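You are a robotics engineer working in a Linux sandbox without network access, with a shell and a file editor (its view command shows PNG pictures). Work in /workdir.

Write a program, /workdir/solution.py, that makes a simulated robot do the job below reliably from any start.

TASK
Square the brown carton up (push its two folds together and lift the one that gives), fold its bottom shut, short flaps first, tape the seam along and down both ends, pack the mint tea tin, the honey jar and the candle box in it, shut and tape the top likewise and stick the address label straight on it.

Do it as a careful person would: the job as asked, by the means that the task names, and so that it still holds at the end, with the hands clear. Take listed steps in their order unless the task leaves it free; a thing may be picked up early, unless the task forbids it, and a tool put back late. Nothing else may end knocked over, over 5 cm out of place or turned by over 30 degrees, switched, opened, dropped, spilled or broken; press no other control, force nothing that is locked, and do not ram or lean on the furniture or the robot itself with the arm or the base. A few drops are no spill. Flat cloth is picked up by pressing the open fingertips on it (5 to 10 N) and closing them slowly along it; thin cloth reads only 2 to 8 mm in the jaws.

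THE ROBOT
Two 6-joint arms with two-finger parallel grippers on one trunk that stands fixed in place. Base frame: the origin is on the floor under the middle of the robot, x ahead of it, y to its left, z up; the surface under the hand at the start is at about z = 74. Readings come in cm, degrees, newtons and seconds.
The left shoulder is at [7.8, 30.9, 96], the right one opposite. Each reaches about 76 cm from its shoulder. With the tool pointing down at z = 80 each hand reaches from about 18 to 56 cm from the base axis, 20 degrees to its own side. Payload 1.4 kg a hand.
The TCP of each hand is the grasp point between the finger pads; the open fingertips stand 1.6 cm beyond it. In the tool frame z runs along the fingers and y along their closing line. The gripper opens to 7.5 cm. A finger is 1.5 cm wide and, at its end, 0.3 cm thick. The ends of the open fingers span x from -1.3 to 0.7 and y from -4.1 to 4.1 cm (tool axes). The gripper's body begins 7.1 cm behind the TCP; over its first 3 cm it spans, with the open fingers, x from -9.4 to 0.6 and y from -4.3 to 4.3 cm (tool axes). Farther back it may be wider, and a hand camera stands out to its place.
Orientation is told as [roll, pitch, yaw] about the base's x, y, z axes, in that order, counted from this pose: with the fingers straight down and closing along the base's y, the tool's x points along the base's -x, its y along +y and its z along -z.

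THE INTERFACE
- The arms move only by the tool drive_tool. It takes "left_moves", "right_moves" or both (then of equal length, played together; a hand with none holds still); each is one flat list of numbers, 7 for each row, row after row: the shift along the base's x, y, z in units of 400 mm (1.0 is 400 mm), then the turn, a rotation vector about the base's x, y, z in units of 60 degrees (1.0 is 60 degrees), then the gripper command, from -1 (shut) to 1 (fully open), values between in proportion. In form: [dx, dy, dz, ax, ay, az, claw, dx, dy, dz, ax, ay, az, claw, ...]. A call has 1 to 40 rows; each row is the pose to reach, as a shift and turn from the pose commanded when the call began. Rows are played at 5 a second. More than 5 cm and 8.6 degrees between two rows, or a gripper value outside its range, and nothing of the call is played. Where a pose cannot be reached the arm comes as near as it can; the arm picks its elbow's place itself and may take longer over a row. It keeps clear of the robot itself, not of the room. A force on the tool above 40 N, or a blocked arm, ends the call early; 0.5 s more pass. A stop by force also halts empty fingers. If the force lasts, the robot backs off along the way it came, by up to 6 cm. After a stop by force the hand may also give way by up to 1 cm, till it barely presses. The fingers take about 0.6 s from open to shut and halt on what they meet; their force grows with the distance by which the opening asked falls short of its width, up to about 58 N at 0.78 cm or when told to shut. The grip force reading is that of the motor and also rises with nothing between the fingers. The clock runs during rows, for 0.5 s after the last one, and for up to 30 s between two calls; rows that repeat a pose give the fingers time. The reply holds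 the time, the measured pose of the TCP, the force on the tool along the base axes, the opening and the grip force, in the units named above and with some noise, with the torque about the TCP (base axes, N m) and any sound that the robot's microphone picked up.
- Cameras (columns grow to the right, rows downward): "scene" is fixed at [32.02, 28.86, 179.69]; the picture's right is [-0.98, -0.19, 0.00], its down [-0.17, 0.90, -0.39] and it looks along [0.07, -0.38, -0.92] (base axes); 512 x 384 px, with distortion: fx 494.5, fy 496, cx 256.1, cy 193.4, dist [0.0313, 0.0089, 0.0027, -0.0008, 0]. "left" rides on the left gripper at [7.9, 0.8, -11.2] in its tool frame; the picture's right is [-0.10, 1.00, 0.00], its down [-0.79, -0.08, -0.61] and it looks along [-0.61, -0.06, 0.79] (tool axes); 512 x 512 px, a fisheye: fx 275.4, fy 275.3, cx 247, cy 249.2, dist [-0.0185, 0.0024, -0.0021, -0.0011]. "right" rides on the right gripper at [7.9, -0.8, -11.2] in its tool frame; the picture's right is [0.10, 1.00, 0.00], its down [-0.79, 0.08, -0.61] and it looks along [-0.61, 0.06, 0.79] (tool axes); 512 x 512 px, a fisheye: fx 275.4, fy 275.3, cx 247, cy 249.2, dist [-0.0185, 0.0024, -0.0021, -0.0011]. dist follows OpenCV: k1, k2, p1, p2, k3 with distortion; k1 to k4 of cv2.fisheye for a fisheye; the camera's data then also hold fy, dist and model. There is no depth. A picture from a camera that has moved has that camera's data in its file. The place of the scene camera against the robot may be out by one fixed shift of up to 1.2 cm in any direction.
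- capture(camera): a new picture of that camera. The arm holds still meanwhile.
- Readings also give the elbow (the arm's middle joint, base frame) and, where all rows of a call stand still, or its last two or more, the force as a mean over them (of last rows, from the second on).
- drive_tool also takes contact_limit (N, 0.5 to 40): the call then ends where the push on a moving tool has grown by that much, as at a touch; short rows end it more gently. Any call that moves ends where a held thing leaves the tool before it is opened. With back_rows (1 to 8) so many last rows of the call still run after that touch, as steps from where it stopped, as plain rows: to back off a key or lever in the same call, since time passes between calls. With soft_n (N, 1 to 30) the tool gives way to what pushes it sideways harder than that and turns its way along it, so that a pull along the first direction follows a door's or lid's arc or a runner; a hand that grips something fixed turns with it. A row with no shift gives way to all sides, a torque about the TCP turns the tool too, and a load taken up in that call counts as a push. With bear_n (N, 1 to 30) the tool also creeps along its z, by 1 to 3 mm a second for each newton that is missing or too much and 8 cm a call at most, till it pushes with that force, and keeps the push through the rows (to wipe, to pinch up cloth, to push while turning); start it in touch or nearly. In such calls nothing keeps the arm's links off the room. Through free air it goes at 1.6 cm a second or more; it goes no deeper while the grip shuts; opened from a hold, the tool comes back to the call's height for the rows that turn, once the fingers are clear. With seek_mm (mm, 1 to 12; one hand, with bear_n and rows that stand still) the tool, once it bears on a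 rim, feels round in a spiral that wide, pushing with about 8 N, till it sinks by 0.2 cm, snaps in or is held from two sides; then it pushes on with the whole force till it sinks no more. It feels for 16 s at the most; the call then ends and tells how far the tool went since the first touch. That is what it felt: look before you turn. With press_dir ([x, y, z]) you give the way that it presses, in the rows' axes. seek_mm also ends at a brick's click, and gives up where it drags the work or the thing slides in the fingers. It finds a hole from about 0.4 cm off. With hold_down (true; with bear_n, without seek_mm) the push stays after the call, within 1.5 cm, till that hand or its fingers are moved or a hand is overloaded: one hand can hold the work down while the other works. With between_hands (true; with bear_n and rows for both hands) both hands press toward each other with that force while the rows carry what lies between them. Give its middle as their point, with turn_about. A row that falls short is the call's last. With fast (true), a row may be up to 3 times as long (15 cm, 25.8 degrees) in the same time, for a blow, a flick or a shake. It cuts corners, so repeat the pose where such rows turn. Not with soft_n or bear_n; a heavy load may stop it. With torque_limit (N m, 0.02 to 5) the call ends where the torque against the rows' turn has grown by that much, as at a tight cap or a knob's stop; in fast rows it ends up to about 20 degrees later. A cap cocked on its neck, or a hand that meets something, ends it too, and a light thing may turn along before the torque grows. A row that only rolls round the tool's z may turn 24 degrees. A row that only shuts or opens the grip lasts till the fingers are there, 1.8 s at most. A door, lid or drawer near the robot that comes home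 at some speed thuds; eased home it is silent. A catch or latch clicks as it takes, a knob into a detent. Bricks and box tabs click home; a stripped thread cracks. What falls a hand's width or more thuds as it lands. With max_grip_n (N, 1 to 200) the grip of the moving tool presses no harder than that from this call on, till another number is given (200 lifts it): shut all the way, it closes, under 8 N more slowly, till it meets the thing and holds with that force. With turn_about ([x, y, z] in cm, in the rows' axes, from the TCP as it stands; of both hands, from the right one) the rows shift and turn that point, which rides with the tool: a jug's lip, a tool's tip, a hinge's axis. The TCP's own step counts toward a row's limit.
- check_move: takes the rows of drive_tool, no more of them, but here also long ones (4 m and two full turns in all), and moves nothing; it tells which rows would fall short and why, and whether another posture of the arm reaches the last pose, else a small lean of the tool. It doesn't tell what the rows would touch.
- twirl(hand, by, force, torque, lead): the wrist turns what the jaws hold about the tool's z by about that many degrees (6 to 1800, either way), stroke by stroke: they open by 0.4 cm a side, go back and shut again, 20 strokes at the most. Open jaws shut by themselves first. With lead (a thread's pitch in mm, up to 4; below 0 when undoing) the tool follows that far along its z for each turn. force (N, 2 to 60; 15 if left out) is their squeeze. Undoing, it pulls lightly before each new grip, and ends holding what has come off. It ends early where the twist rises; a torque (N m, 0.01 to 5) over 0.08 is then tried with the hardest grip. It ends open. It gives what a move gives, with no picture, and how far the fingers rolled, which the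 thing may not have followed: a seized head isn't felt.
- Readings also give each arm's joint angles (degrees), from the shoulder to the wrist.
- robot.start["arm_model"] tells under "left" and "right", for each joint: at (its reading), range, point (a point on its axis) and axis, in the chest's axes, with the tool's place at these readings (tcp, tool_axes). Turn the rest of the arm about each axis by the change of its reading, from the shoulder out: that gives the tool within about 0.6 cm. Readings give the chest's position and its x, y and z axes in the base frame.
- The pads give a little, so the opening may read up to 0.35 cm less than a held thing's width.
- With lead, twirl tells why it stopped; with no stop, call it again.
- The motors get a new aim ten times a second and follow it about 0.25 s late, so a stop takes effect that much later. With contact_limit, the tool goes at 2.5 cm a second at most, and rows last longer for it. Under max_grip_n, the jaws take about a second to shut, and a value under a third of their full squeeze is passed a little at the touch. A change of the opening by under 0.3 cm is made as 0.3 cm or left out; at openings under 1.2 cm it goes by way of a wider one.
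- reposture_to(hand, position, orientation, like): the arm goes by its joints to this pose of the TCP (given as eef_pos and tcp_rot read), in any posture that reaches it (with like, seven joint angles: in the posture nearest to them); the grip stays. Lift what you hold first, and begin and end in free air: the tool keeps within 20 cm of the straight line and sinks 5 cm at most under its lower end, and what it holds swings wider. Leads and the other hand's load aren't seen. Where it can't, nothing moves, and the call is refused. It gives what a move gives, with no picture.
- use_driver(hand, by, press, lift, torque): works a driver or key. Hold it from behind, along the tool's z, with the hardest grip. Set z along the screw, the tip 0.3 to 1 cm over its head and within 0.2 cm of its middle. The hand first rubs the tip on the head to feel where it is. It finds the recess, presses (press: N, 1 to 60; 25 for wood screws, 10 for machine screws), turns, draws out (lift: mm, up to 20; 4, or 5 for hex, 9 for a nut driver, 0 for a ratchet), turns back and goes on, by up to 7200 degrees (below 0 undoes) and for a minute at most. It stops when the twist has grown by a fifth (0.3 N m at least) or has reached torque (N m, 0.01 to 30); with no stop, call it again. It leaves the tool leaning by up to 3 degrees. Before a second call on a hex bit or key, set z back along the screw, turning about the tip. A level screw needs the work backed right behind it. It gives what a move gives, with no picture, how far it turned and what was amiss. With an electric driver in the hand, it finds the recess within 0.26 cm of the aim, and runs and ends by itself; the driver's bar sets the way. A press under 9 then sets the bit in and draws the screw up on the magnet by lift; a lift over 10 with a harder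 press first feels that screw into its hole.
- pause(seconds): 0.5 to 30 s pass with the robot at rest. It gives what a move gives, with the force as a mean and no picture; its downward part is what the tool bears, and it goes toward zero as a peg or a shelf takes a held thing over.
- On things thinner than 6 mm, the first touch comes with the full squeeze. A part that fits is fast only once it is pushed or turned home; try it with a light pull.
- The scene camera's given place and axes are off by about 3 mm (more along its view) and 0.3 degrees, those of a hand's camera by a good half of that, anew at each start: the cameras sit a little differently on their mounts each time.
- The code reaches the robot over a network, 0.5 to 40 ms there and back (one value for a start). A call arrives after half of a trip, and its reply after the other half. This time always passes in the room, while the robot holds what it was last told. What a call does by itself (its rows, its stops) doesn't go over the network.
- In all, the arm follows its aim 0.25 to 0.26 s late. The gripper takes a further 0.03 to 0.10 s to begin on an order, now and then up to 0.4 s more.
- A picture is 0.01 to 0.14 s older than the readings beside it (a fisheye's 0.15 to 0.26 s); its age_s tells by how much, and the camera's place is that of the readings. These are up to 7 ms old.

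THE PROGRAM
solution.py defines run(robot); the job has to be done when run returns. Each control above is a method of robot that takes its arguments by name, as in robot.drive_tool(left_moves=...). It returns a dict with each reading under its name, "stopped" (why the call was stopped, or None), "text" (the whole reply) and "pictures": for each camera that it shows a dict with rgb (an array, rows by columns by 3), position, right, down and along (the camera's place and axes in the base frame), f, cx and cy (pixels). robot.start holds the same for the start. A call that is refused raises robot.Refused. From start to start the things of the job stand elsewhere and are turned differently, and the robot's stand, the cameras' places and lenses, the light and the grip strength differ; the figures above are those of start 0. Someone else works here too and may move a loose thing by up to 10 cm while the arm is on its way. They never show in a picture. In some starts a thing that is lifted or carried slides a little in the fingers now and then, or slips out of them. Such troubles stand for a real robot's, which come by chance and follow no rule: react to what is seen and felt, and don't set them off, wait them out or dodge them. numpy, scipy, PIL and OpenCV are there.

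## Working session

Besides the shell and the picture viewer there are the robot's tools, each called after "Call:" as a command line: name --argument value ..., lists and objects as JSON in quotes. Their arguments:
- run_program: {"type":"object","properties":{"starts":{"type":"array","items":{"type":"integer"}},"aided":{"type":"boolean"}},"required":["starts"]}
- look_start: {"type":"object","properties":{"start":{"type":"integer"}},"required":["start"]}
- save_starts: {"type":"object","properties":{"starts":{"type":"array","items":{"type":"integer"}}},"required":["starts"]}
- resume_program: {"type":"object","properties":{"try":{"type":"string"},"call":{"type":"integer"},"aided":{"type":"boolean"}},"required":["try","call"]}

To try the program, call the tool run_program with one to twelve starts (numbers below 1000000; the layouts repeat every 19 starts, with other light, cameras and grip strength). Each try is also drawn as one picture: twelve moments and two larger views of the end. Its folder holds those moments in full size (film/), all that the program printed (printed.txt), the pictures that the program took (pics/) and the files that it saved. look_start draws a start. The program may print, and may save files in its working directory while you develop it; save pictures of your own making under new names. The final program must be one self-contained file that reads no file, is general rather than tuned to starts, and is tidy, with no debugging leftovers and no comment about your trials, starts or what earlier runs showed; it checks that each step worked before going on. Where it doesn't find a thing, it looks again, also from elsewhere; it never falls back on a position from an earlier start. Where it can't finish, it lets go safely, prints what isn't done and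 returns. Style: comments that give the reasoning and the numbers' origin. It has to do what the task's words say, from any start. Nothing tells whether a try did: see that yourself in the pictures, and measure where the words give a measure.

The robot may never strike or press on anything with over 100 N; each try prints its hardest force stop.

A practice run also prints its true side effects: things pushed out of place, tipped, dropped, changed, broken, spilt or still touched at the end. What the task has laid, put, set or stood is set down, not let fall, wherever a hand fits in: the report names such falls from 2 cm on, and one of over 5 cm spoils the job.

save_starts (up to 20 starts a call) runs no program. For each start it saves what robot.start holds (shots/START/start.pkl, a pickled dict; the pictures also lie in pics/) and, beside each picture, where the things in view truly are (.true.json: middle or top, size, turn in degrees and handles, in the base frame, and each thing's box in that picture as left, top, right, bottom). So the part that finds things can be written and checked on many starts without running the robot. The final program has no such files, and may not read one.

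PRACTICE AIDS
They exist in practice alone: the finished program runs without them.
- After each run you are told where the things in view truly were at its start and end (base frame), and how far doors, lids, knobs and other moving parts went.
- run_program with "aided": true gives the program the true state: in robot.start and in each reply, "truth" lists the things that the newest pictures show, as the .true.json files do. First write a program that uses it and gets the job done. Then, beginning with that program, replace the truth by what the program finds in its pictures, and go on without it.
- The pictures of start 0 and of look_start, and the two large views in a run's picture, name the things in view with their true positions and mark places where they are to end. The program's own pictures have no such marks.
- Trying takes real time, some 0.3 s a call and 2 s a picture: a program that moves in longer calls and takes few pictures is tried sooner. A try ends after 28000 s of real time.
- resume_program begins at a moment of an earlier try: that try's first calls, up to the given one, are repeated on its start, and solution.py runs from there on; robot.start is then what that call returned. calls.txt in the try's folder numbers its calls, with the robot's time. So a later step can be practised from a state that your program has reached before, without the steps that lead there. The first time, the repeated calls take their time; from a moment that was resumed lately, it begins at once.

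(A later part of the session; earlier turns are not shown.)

View /workdir/v/all0.png

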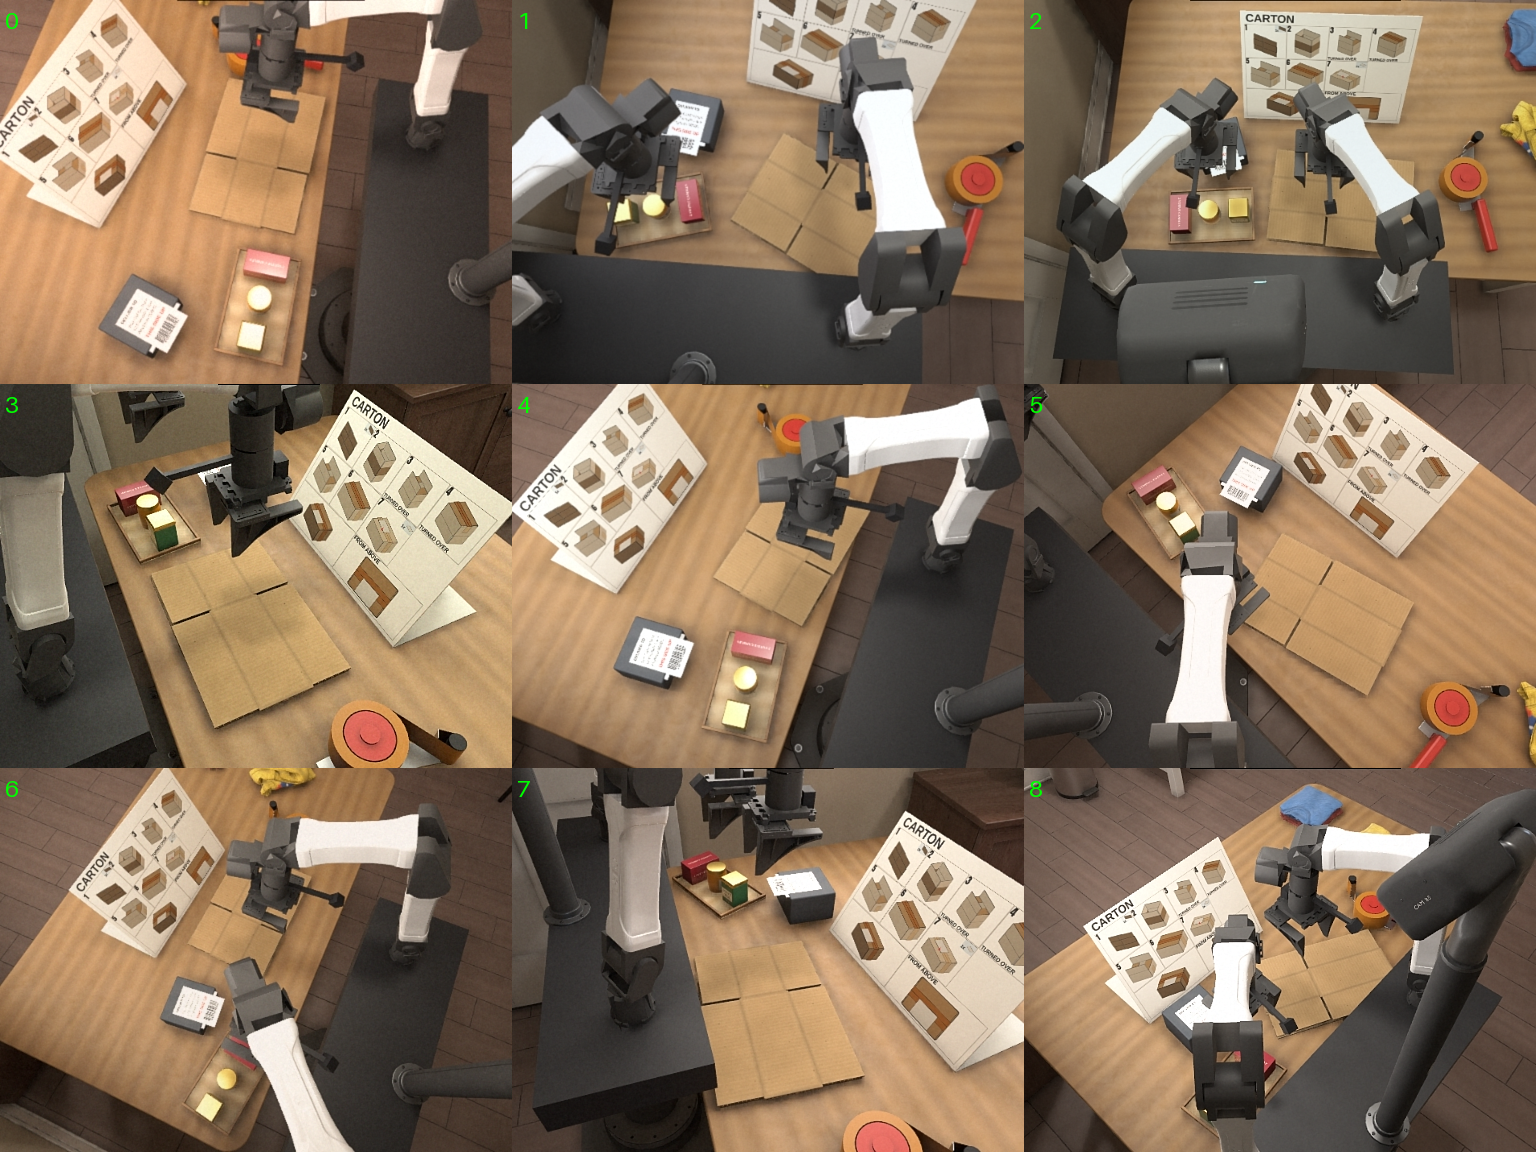

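View /workdir/v/all1.png

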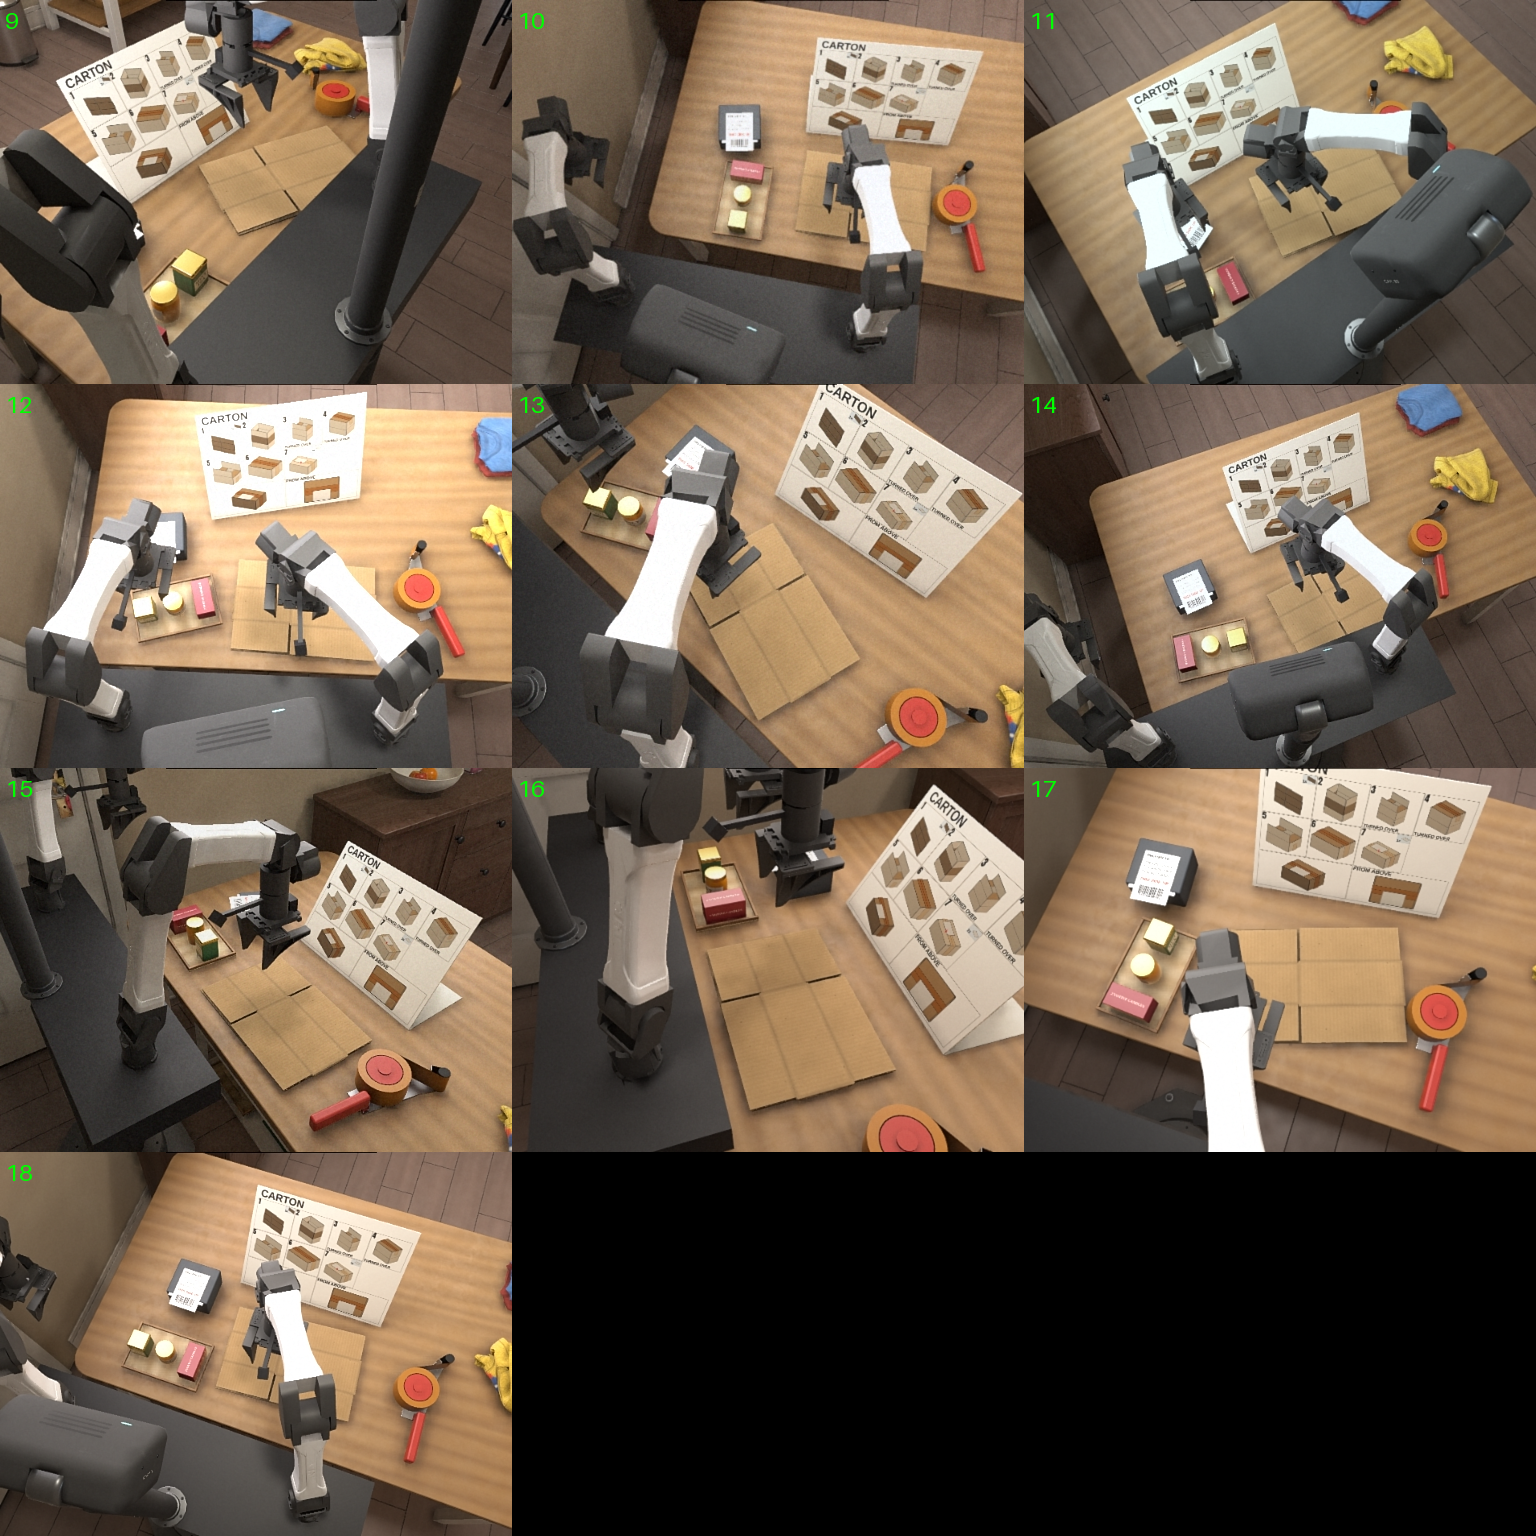

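```bash
cd /workdir; mkdir -p src; cat > src/base0.py <<'E'
import math, time, os, sys
import numpy as np
import cv2
from scipy.spatial.transform import Rotation as Rot

R_DOWN = np.diag([-1.0, 1.0, -1.0])
def rpy(r, p, y):
    return Rot.from_euler('xyz', [r, p, y], degrees=True).as_matrix() @ R_DOWN
def to_rpy(R):
    return Rot.from_matrix(R @ R_DOWN.T).as_euler('xyz', degrees=True)
def V(*a): return np.array(a, float)

class Bot:
    def __init__(s, robot):
        s.r = robot; s.last = robot.start
        s.p = {h: V(*robot.start[h + '_eef_pos']) for h in ('left', 'right')}
        s.R = {h: rpy(*robot.start[h + '_tcp_rot']) for h in ('left', 'right')}
        s.g = {h: robot.start[h + '_finger_gap'] / 3.75 - 1 for h in ('left', 'right')}
    def go(s, h, p, R=None, g=None, step=4.0, rstep=8.0, **kw):
        p = V(*p); R = s.R[h] if R is None else R; g = s.g[h] if g is None else g
        d = p - s.p[h]; w = Rot.from_matrix(R @ s.R[h].T).as_rotvec(degrees=True)
        n = max(1, int(math.ceil(max(np.linalg.norm(d) / step, np.linalg.norm(w) / rstep))))
        rows = []
        for i in range(1, n + 1):
            rows += list(d * i / n / 40) + list(w * i / n / 60) + [g]
        s.last = s.r.drive_tool(**{h + '_moves': rows}, **kw)
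        s.p[h] = p; s.R[h] = R; s.g[h] = g
        print('go', h, p.round(1), to_rpy(R).round(1), '->', s.last[h + '_eef_pos'], s.last[h + '_tcp_rot'], s.last[h+'_force'], s.last['stopped'], list(s.last.get('pictures', {})))
        return s.last
E
cat src/base0.py > solution.py; cat >> solution.py <<'E'
def run(robot):
    print(os.getcwd(), os.listdir('.'), sys.version, os.path.exists('/workdir/src'))
    print([a for a in dir(robot) if not a.startswith('_')])
    b = Bot(robot)
    r = b.go('right', (40, -20, 110), rpy(0, 0, 0))
    print(r['text'])
    print(r.keys())
    r = robot.capture(camera='right'); print(r['text']); print(r.keys())
    b.go('right', (52, -15, 100), rpy(0, -10, 0))
    robot.capture(camera='right')
    b.go('right', (56, -10, 95), rpy(0, -10, 0))
    robot.capture(camera='right')
    b.go('right', (56, -22, 95), rpy(0, -10, 0))
    robot.capture(camera='right')
    b.go('right', (42, -45, 95), rpy(0, 0, 0))
    b.go('right', (42, -45, 88), rpy(0, 15, 0))
    robot.capture(camera='right')
    b.go('right', (48, -45, 86), rpy(0, 15, 0))
    robot.capture(camera='right')
    b.go('left', (46, 17, 90), rpy(0, 10, 0))
    robot.capture(camera='left')
    robot.capture(camera='scene')
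    r = robot.check_move(left_moves=[0.9,0,0,0,0,0,1]); print(r)
    r = robot.drive_tool(left_moves=[0,0,0.1,0,0,0,1]); print(r['text']); print(r.get('truth'))
E
```

```text
(no output)
```

Call:
run_program --starts '[18]' --aided true

```text
start 18: the program ran to its end; ended at 12 s after 18 calls; force stops 0; side effects: none; picture: runs/002_start18/film.png
truly, at the start (base frame, cm): brown carton middle [40.7, -8.1, 74.2], turned -85.0 degrees; mint tea tin middle [31.5, 24.4, 78.0], turned -90.0 degrees; brown carton inside top [36.5, -8.5, 81.8], turned -85.0 degrees; honey jar middle [31.5, 17.0, 77.8], turned -90.0 degrees; candle box middle [31.5, 9.6, 77.1], turned 0.0 degrees; address label middle [49.4, 17.0, 81.5], turned -90.0 degrees; brown carton front bottom flap middle [32.1, -8.8, 74.2], turned to 0.0 degrees (shut 90.0, open 0.0); brown carton left bottom flap middle [32.2, -5.3, 74.8], turned to 0.0 degrees (shut 90.0, open 0.0); brown carton left wall middle [40.4, -4.6, 74.8], turned to 2.0 degrees (shut 90.0, open 0.0); brown carton back bottom flap middle [33.3, -23.8, 75.1], turned to 0.0 degrees (shut 90.0, open 0.0); brown carton back wall middle [41.9, -23.1, 75.1], turned to 178.0 degrees (shut 90.0, open 0.0); brown carton left top flap middle [48.7, -4.0, 74.8], turned to 0.0 degrees (shut 90.0, open 0.0); brown carton front top flap middle [49.3, -7.4, 74.2], turned to 0.0 degrees (shut 90.0, open 0.0); brown carton back top flap middle [50.5, -22.4, 75.1], turned to 0.0 degrees (shut 90.0, open 0.0); gift tray middle [31.5, 17.0, 74.7], turned -90.0 degrees; leaflet middle [69.0, -15.0, 87.3], turned -90.0 degrees
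truly, at the end (base frame, cm): brown carton middle [40.7, -8.1, 74.2], turned -85.0 degrees; mint tea tin middle [31.5, 24.4, 78.0], turned -90.0 degrees; brown carton inside top [36.5, -8.5, 81.8], turned -85.0 degrees; honey jar middle [31.5, 17.0, 77.8], turned -90.0 degrees; candle box middle [31.5, 9.6, 77.1], turned 0.0 degrees; address label middle [49.4, 17.0, 81.5], turned -90.0 degrees; red tape gun middle [40.6, -50.0, 76.9], turned 0.0 degrees; brown carton right wall middle [42.2, -26.6, 74.4], turned to 2.0 degrees (shut 90.0, open 0.0); brown carton right bottom flap middle [34.0, -27.2, 74.4], turned to -0.0 degrees (shut 90.0, open 0.0); label feeder middle [52.0, 17.0, 77.7], turned -90.0 degrees; brown carton back wall middle [41.9, -23.1, 75.1], turned to 178.0 degrees (shut 90.0, open 0.0); brown carton back bottom flap middle [33.3, -23.8, 75.1], turned to 0.0 degrees (shut 90.0, open 0.0); brown carton right top flap middle [50.4, -25.9, 74.4], turned to -0.0 degrees (shut 90.0, open 0.0); brown carton back top flap middle [50.5, -22.4, 75.1], turned to 0.0 degrees (shut 90.0, open 0.0); gift tray middle [31.5, 17.0, 74.7], turned -90.0 degrees; brown carton left top flap middle [48.7, -4.0, 74.8], turned to 0.0 degrees (shut 90.0, open 0.0)
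truly, parts that move: brown carton front bottom flap turns from 90 (shut) to 0 (open) degrees: 0 at the start, 0 to 0 on the way, 0 at the end; brown carton left bottom flap turns from 90 (shut) to 0 (open) degrees: 0 at the start, 0 to 0 on the way, 0 at the end; brown carton left wall turns from 90 (shut) to 0 (open) degrees: 2 at the start, 2 to 2 on the way, 2 at the end; brown carton back bottom flap turns from 90 (shut) to 0 (open) degrees: 0 at the start, 0 to 0 on the way, 0 at the end; brown carton back wall turns from 90 (shut) to 0 (open) degrees: 178 at the start, 178 to 178 on the way, 178 at the end; brown carton left top flap turns from 90 (shut) to 0 (open) degrees: 0 at the start, 0 to 0 on the way, 0 at the end; brown carton front top flap turns from 90 (shut) to 0 (open) degrees: 0 at the start, 0 to 0 on the way, 0 at the end; brown carton back top flap turns from 90 (shut) to 0 (open) degrees: 0 at the start, 0 to 0 on the way, 0 at the end
e': [31.5, 24.4, 78.0], 'size': [5.0, 5.0, 6.8], 'yaw': -90.0, 'tilt': 0, 'foot_top_z': [74.6, 81.4]}, {'name': 'brown carton inside', 'top': [36.5, -8.5, 81.8], 'size': [20.8, 13.8], 'yaw': -85.0}, {'name': 'honey jar', 'centre': [31.5, 17.0, 77.8], 'size': [5.0, 5.0, 6.4], 'yaw': -90.0, 'tilt': 0, 'foot_top_z': [74.6, 81.0]}, {'name': 'candle box', 'centre': [31.5, 9.6, 77.1], 'size': [9.0, 4.6, 5.0], 'yaw': 0.0, 'tilt': 0, 'foot_top_z': [74.6, 79.6]}, {'name': 'address label', 'centre': [49.4, 17.0, 81.5], 'size': [7.6, 11.4, 0.0], 'yaw': -90.0, 'tilt': 0, 'foot_top_z': [81.4, 81.6]}, {'name': 'red tape gun', 'centre': [40.6, -50.0, 76.9], 'size': [30.7, 12.5, 5.8], 'yaw': 0.0, 'tilt': 0, 'foot_top_z': [74.0, 79.8], 'handles': [[31.2, -51.7, 76.9]]}, {'name': 'brown carton right wall', 'centre': [42.2, -26.6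, 74.4], 'moves': 'turns', 'axis': [-1.0, -0.08, 0.0], 'pivot': [41.6, -19.1, 74.3], 'now': 2.0, 'shut_open': [90.0, 0.0]}, {'name': 'brown carton right bottom flap', 'centre': [34.0, -27.2, 74.4], 'handles': [[30.8, -25.1, 74.4]], 'moves': 'turns', 'axis': [-0.08, 1.0, -0.03], 'pivot': [37.8, -26.9, 74.4], 'now': -0.0, 'shut_open': [90.0, 0.0]}, {'name': 'label feeder', 'centre': [52.0, 17.0, 77.7], 'size': [12.0, 11.8, 7.5], 'yaw': -90.0, 'tilt': 0, 'foot_top_z': [74.0, 81.5]}, {'name': 'brown carton back wall', 'centre': [41.9, -23.1, 75.1], 'moves': 'turns', 'axis': [-1.0, -0.08, 0.0], 'pivot': [42.8, -34.0, 74.9], 'now': 178.0, 'shut_open': [90.0, 0.0]}, {'name': 'brown carton back bottom flap', 'centre': [33.3, -23.8, 75.1], 'handles': [[30.6, -27.6, 75.1]], 'moves': 'turns', 'axis': [0.08, -1.0, 0.0], 'pivot': [37.1, -23.5, 75.1], 'now': 0.0, 'shut_open': [90.0, 0.0]}, {'name': 'brown carton right top flap', 'centre': [50.4, -25.9, 74.4], 'handles': [[53.4, -25.7, 74.4]], 'moves': 'turns', 'axis': [0.08, -1.0, 0.03], 'pivot': [46.6, -26.2, 74.4], 'now': -0.0, 'shut_open': [90.0, 0.0]}, {'name': 'brown carton back top flap', 'centre': [50.5, -22.4, 75.1], 'handles': [[53.5, -22.1, 75.1]], 'moves': 'turns', 'axis': [-0.08, 1.0, 0.0], 'pivot': [46.7, -22.7, 75.1], 'now': 0.0, 'shut_open': [90.0, 0.0]}, {'name': 'gift tray', 'centre': [31.5, 17.0, 74.7], 'size': [22.0, 14.0, 1.4], 'yaw': -90.0, 'tilt': 0, 'foot_top_z': [74.0, 75.4]}, {'name': 'brown carton left top flap', 'centre': [48.7, -4.0, 74.8], 'handles': [[51.6, -3.7, 74.8]], 'moves': 'turns', 'axis': [-0.08, 1.0, -0.03], 'pivot': [44.8, -4.3, 74.8], 'now': 0.0, 'shut_open': [90.0, 0.0]}]
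```

```bash
cd /workdir; ls -la runs/002_start18 runs/002_start18/*/; cut -c1-400 runs/002_start18/printed.txt; cat runs/002_start18/calls.txt | cut -c1-200
```

```text
runs/002_start18:
total 980
drwxr-xr-x 4 agent agent   4096 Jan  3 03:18 .
drwxr-xr-x 3 agent agent   4096 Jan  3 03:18 ..
-rw-r--r-- 1 agent agent    332 Jan  1  1970 calls.txt
drwxr-xr-x 2 agent agent   4096 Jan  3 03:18 film
-rw-r--r-- 1 agent agent 963919 Jan  1  1970 film.png
drwxr-xr-x 2 agent agent   4096 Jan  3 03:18 pics
-rw-r--r-- 1 agent agent   9055 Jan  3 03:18 printed.txt
-rw-r--r-- 1 agent agent   2527 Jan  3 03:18 solution.py

runs/002_start18/film/:
total 2960
drwxr-xr-x 2 agent agent   4096 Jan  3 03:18 .
drwxr-xr-x 4 agent agent   4096 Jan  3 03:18 ..
-rw-r--r-- 1 agent agent 250335 Jan  1  1970 00_0s.png
-rw-r--r-- 1 agent agent 250335 Jan  1  1970 01_0s.png
-rw-r--r-- 1 agent agent 238422 Jan  1  1970 02_7s.png
-rw-r--r-- 1 agent agent 238422 Jan  1  1970 03_7s.png
-rw-r--r-- 1 agent agent 238422 Jan  1  1970 04_7s.png
-rw-r--r-- 1 agent agent 238422 Jan  1  1970 05_7s.png
-rw-r--r-- 1 agent agent 256266 Jan  1  1970 06_11s.png
-rw-r--r-- 1 agent agent 256266 Jan  1  1970 07_11s.png
-rw-r--r-- 1 agent agent 256266 Jan  1  1970 08_11s.png
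-rw-r--r-- 1 agent agent 256266 Jan  1  1970 09_11s.png
-rw-r--r-- 1 agent agent 256324 Jan  1  1970 10_12s.png
-rw-r--r-- 1 agent agent 256324 Jan  1  1970 11_12s.png

runs/002_start18/pics/:
total 3412
drwxr-xr-x 2 agent agent   4096 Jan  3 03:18 .
drwxr-xr-x 4 agent agent   4096 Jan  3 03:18 ..
-rw-r--r-- 1 agent agent    273 Jan  1  1970 000_left.json
-rw-r--r-- 1 agent agent 341832 Jan  1  1970 000_left.png
-rw-r--r-- 1 agent agent    275 Jan  1  1970 000_right.json
-rw-r--r-- 1 agent agent 312788 Jan  1  1970 000_right.png
-rw-r--r-- 1 agent agent    275 Jan  1  1970 000_scene.json
-rw-r--r-- 1 agent agent 274472 Jan  1  1970 000_scene.png
-rw-r--r-- 1 agent agent    274 Jan  1  1970 002_right.json
-rw-r--r-- 1 agent agent 315993 Jan  1  1970 002_right.png
-rw-r--r-- 1 agent agent    274 Jan  1  1970 004_right.json
-rw-r--r-- 1 agent agent 312018 Jan  1  1970 004_right.png
-rw-r--r-- 1 agent agent    272 Jan  1  1970 006_right.json
-rw-r--r-- 1 agent agent 306604 Jan  1  1970 006_right.png
-rw-r--r-- 1 agent agent    274 Jan  1  1970 008_right.json
-rw-r--r-- 1 agent agent 303304 Jan  1  1970 008_right.png
-rw-r--r-- 1 agent agent    273 Jan  1  1970 012_right.json
-rw-r--r-- 1 agent agent 301164 Jan  1  1970 012_right.png
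-rw-r--r-- 1 agent agent    272 Jan  1  1970 014_right.json
-rw-r--r-- 1 agent agent 302191 Jan  1  1970 014_right.png
-rw-r--r-- 1 agent agent    275 Jan  1  1970 016_left.json
-rw-r--r-- 1 agent agent 363753 Jan  1  1970 016_left.png
-rw-r--r-- 1 agent agent    275 Jan  1  1970 017_scene.json
-rw-r--r-- 1 agent agent 279348 Jan  1  1970 017_scene.png
/workdir/runs/002_start18 ['.link', 'solution.py', 'printed.txt', 'pics'] 3.13.15 (main, Aug  5 2026, 12:25:43) [GCC 15.3.0] True
['Refused', 'start']
go right [ 40. -20. 110.] [0. 0. 0.] -> [37.35, -11.61, 101.86] [5.1, -8.6, -0.6] [-5.6, -3.0, -5.5] None []
clock: 0.9
left_eef_pos: [24.87, 47.79, 96.92]
left_tcp_rot: [0.2, 0.6, 0.7]
left_force: [-0.6, -0.1, -0.4]
left_torque: [0.03, -0.03, -0.02]
left_finger_gap: 7.5
left_grasp_force: 0.1
left_joint angles: [-37.2, 5.0, 0.0, 101.9, 73.4, 90.5, -36.6]
left_elbow: [9.39, 32.58, 122.31]
right_eef_pos: [37.35, -11.61, 101.86]
right_tcp_rot: [5.1, -8.6, -0.6]
right_force: [-5.6, -3.0, -5.5]
right_torque: [0.32, -0.65, -0.05]
right_finger_gap: 7.5
right_grasp_force: 0.1
right_joint angles: [26.9, 20.8, 0.0, 70.3, 78.9, 89.4, 27.2]
right_elbow: [16.21, -24.79, 120.7]
right hand out of reach, approached as far as the arm can: row 2 (row 2: joint 4 at its end (1 is at the shoulder); short by 1.2 cm and 0.0 degrees)
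right joints allow a turn about the tool's z of: [90.0, -150.0]
chest position: [0.01, -0.02, 95.99]
chest axes: [[1.0, 0.0, 0.0], [0.0, 1.0, 0.0], [0.0, 0.0, 1.0]]
dict_keys(['stopped', 'text', 'clock', 'left_eef_pos', 'left_tcp_rot', 'left_force', 'left_torque', 'left_finger_gap', 'left_grasp_force', 'left_joint angles', 'left_elbow', 'right_eef_pos', 'right_tcp_rot', 'right_force', 'right_torque', 'right_finger_gap', 'right_grasp_force', 'right_joint angles', 'right_elbow', 'right hand out of reach, approached as far as the arm can', "right joints allow a 
taken
dict_keys(['stopped', 'text', 'taken', 'truth', 'pictures'])
go right [ 52. -15. 100.] [  0. -10.   0.] -> [45.76, -8.5, 91.99] [0.9, -9.2, 0.8] [-4.7, -3.3, -2.8] None []
go right [ 56. -10.  95.] [  0. -10.   0.] -> [51.96, -2.43, 87.81] [4.1, -15.1, 0.6] [-3.5, -2.8, -2.0] None []
go right [ 56. -22.  95.] [  0. -10.   0.] -> [49.74, -15.98, 86.44] [-0.7, -8.6, -1.0] [6.6, 1.3, 0.2] None []
go right [ 42. -45.  95.] [0. 0. 0.] -> [35.95, -38.58, 86.49] [0.3, 0.6, -1.1] [3.6, -1.4, -1.3] None []
go right [ 42. -45.  88.] [ 0. 15.  0.] -> [35.88, -38.65, 79.69] [1.7, 13.5, 0.8] [-4.4, 0.0, -1.3] None []
go right [ 48. -45.  86.] [ 0. 15.  0.] -> [42.53, -39.0, 78.32] [0.9, 12.1, 0.8] [-5.4, -0.1, 1.7] None []
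go left [46. 17. 90.] [ 0. 10.  0.] -> [44.78, 19.32, 90.71] [-0.1, 7.7, -0.7] [-7.7, 2.3, -0.8] None []
{'stopped': None, 'text': 'left hand would fall short: row 1 (row 1: joint 4 at its end (1 is at the shoulder); short by 35.8 cm and 0.0 degrees; no clear posture reaches the last pose from here)', 'left hand would fall short': 'row 1 (row 1: joint 4 at its end (1 is at the shoulder); short by 35.8 cm and 0.0 degrees; no clear posture reaches the last pose from here)', 'truth': [{'name': 'brown ca
clock: 11.9
left_eef_pos: [44.55, 19.31, 90.81]
left_tcp_rot: [0.1, 8.3, -0.5]
left_force: [-4.6, 0.5, -1.8]
left_torque: [0.02, -0.08, -0.05]
left_finger_gap: 7.5
left_grasp_force: 0.1
left_joint angles: [13.3, 50.6, 0.0, 50.5, 87.0, 88.2, 12.7]
left_elbow: [27.8, 24.79, 112.79]
left hand out of reach, approached as far as the arm can: row 1 (row 1: joint 4 at its end (1 is at the shoulder); short by 3.8 cm and 0.0 degrees)
right_eef_pos: [42.03, -38.89, 78.6]
right_tcp_rot: [1.1, 13.5, 0.8]
right_force: [-6.4, 0.5, 1.6]
right_torque: [0.01, -0.05, 0.04]
right_finger_gap: 7.5
right_grasp_force: 0.0
right_joint angles: [-11.7, 55.3, 0.0, 71.9, 66.1, 91.8, -12.1]
right_elbow: [29.2, -34.8, 110.99]
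left joints allow a turn about the tool's z of: [130.0, -100.0]
chest position: [0.01, -0.02, 95.99]
chest axes: [[1.0, 0.0, 0.0], [0.0, 1.0, 0.0], [0.0, 0.0, 1.0]]
[{'name': 'brown carton', 'centre': [40.7, -8.1, 74.2], 'size': [22.0, 9.6, 0.4], 'yaw': -85.0, 'tilt': 0, 'foot_top_z': [74.0, 74.3]}, {'name': 'mint tea tin', 'centre': [31.5, 24.4, 78.0], 'size': [5.0, 5.0, 6.8], 'yaw': -90.0, 'tilt': 0, 'foot_top_z': [74.6, 81.4]}, {'name': 'brown carton inside', 'top': [36.5, -8.5, 81.8], 'size': [20.8, 13.8], 'yaw': -85.0}, {'name': 'honey jar', 'centre': [3
1 0.9 s drive_tool
2 0.9 s capture
3 2.5 s drive_tool
4 2.5 s capture
5 3.6 s drive_tool
6 3.6 s capture
7 4.8 s drive_tool
8 4.8 s capture
9 6.8 s drive_tool
10 7.7 s drive_tool
11 7.7 s capture
12 8.6 s drive_tool
13 8.6 s capture
14 11.2 s drive_tool
15 11.2 s capture
16 11.2 s capture
17 11.2 s check_move
18 11.9 s drive_tool
```

View /workdir/runs/002_start18/film.png

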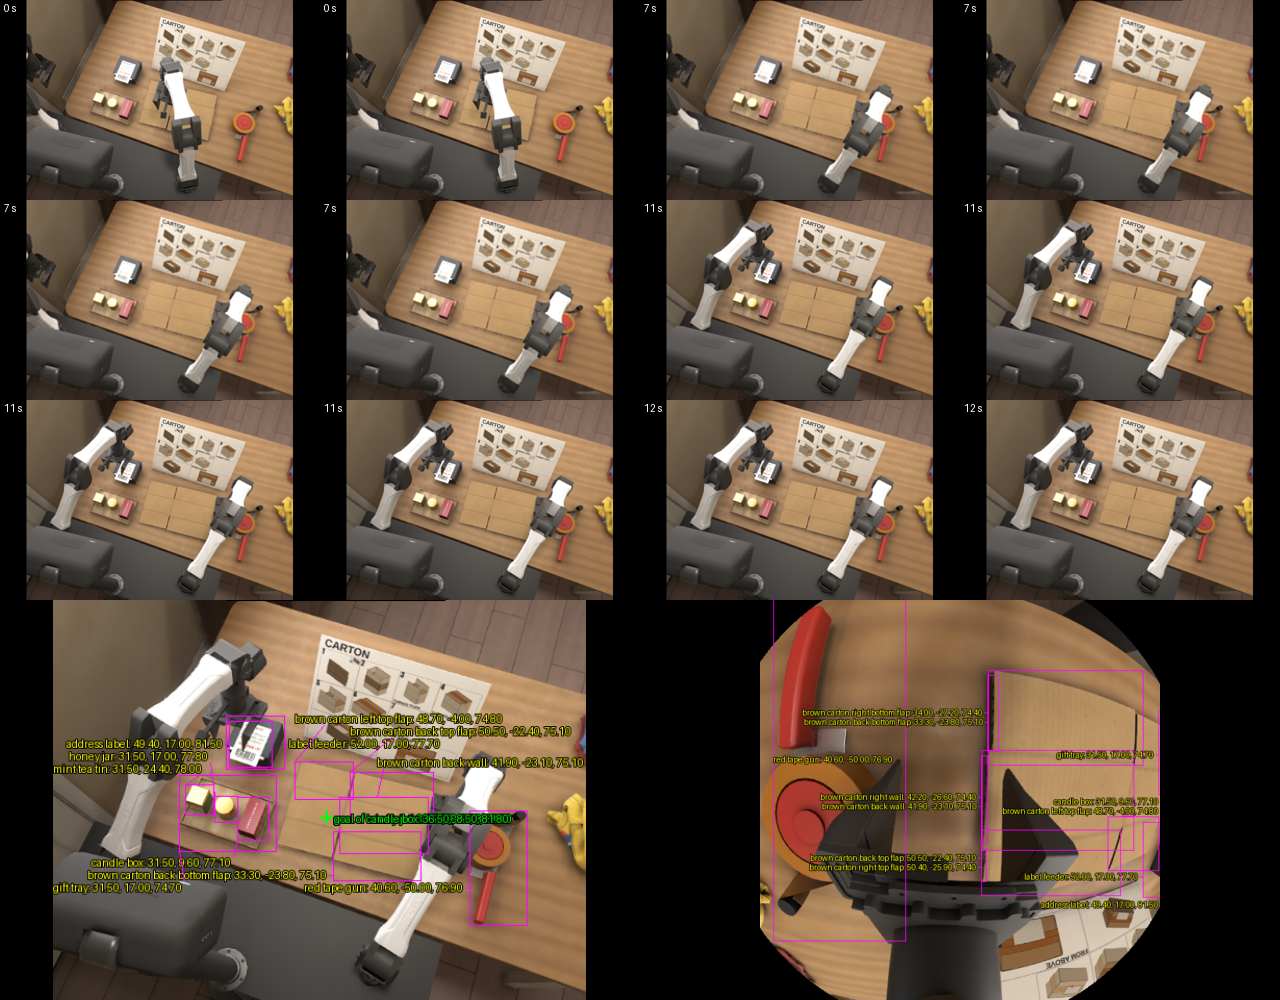

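```bash
cd /workdir; cat > mont.py <<'E'
import sys,glob
from PIL import Image, ImageDraw
# usage: mont.py out cols scale files...   (suffix :r rotates 180)
out,cols,sc=sys.argv[1],int(sys.argv[2]),float(sys.argv[3]); fs=sys.argv[4:]
ims=[]
for f in fs:
    im=Image.open(f).convert('RGB')
    if 'left' in f.split('/')[-1] or 'right' in f.split('/')[-1]: im=im.rotate(180)
    im=im.resize((int(im.width*sc),int(im.height*sc)),Image.LANCZOS)
    ImageDraw.Draw(im).text((3,3),f.split('/')[-1][:-4],fill=(0,255,0),font_size=15); ims.append(im)
w=max(i.width for i in ims); h=max(i.height for i in ims)
W=Image.new('RGB',(w*cols,h*((len(ims)+cols-1)//cols)))
for k,im in enumerate(ims): W.paste(im,(w*(k%cols),h*(k//cols)))
W.save(out)
E
P=runs/002_start18/pics; python3 mont.py v/a.png 2 1.5 $P/004_right.png $P/008_right.png $P/014_right.png $P/016_left.png
python3 -c "
from PIL import Image
a=Image.open('shots/13/pics/000_scene.png').crop((250,0,512,220)).resize((1310,1100),Image.LANCZOS).rotate(33); a.save('v/b.png')"
```

```text
(no output)
```

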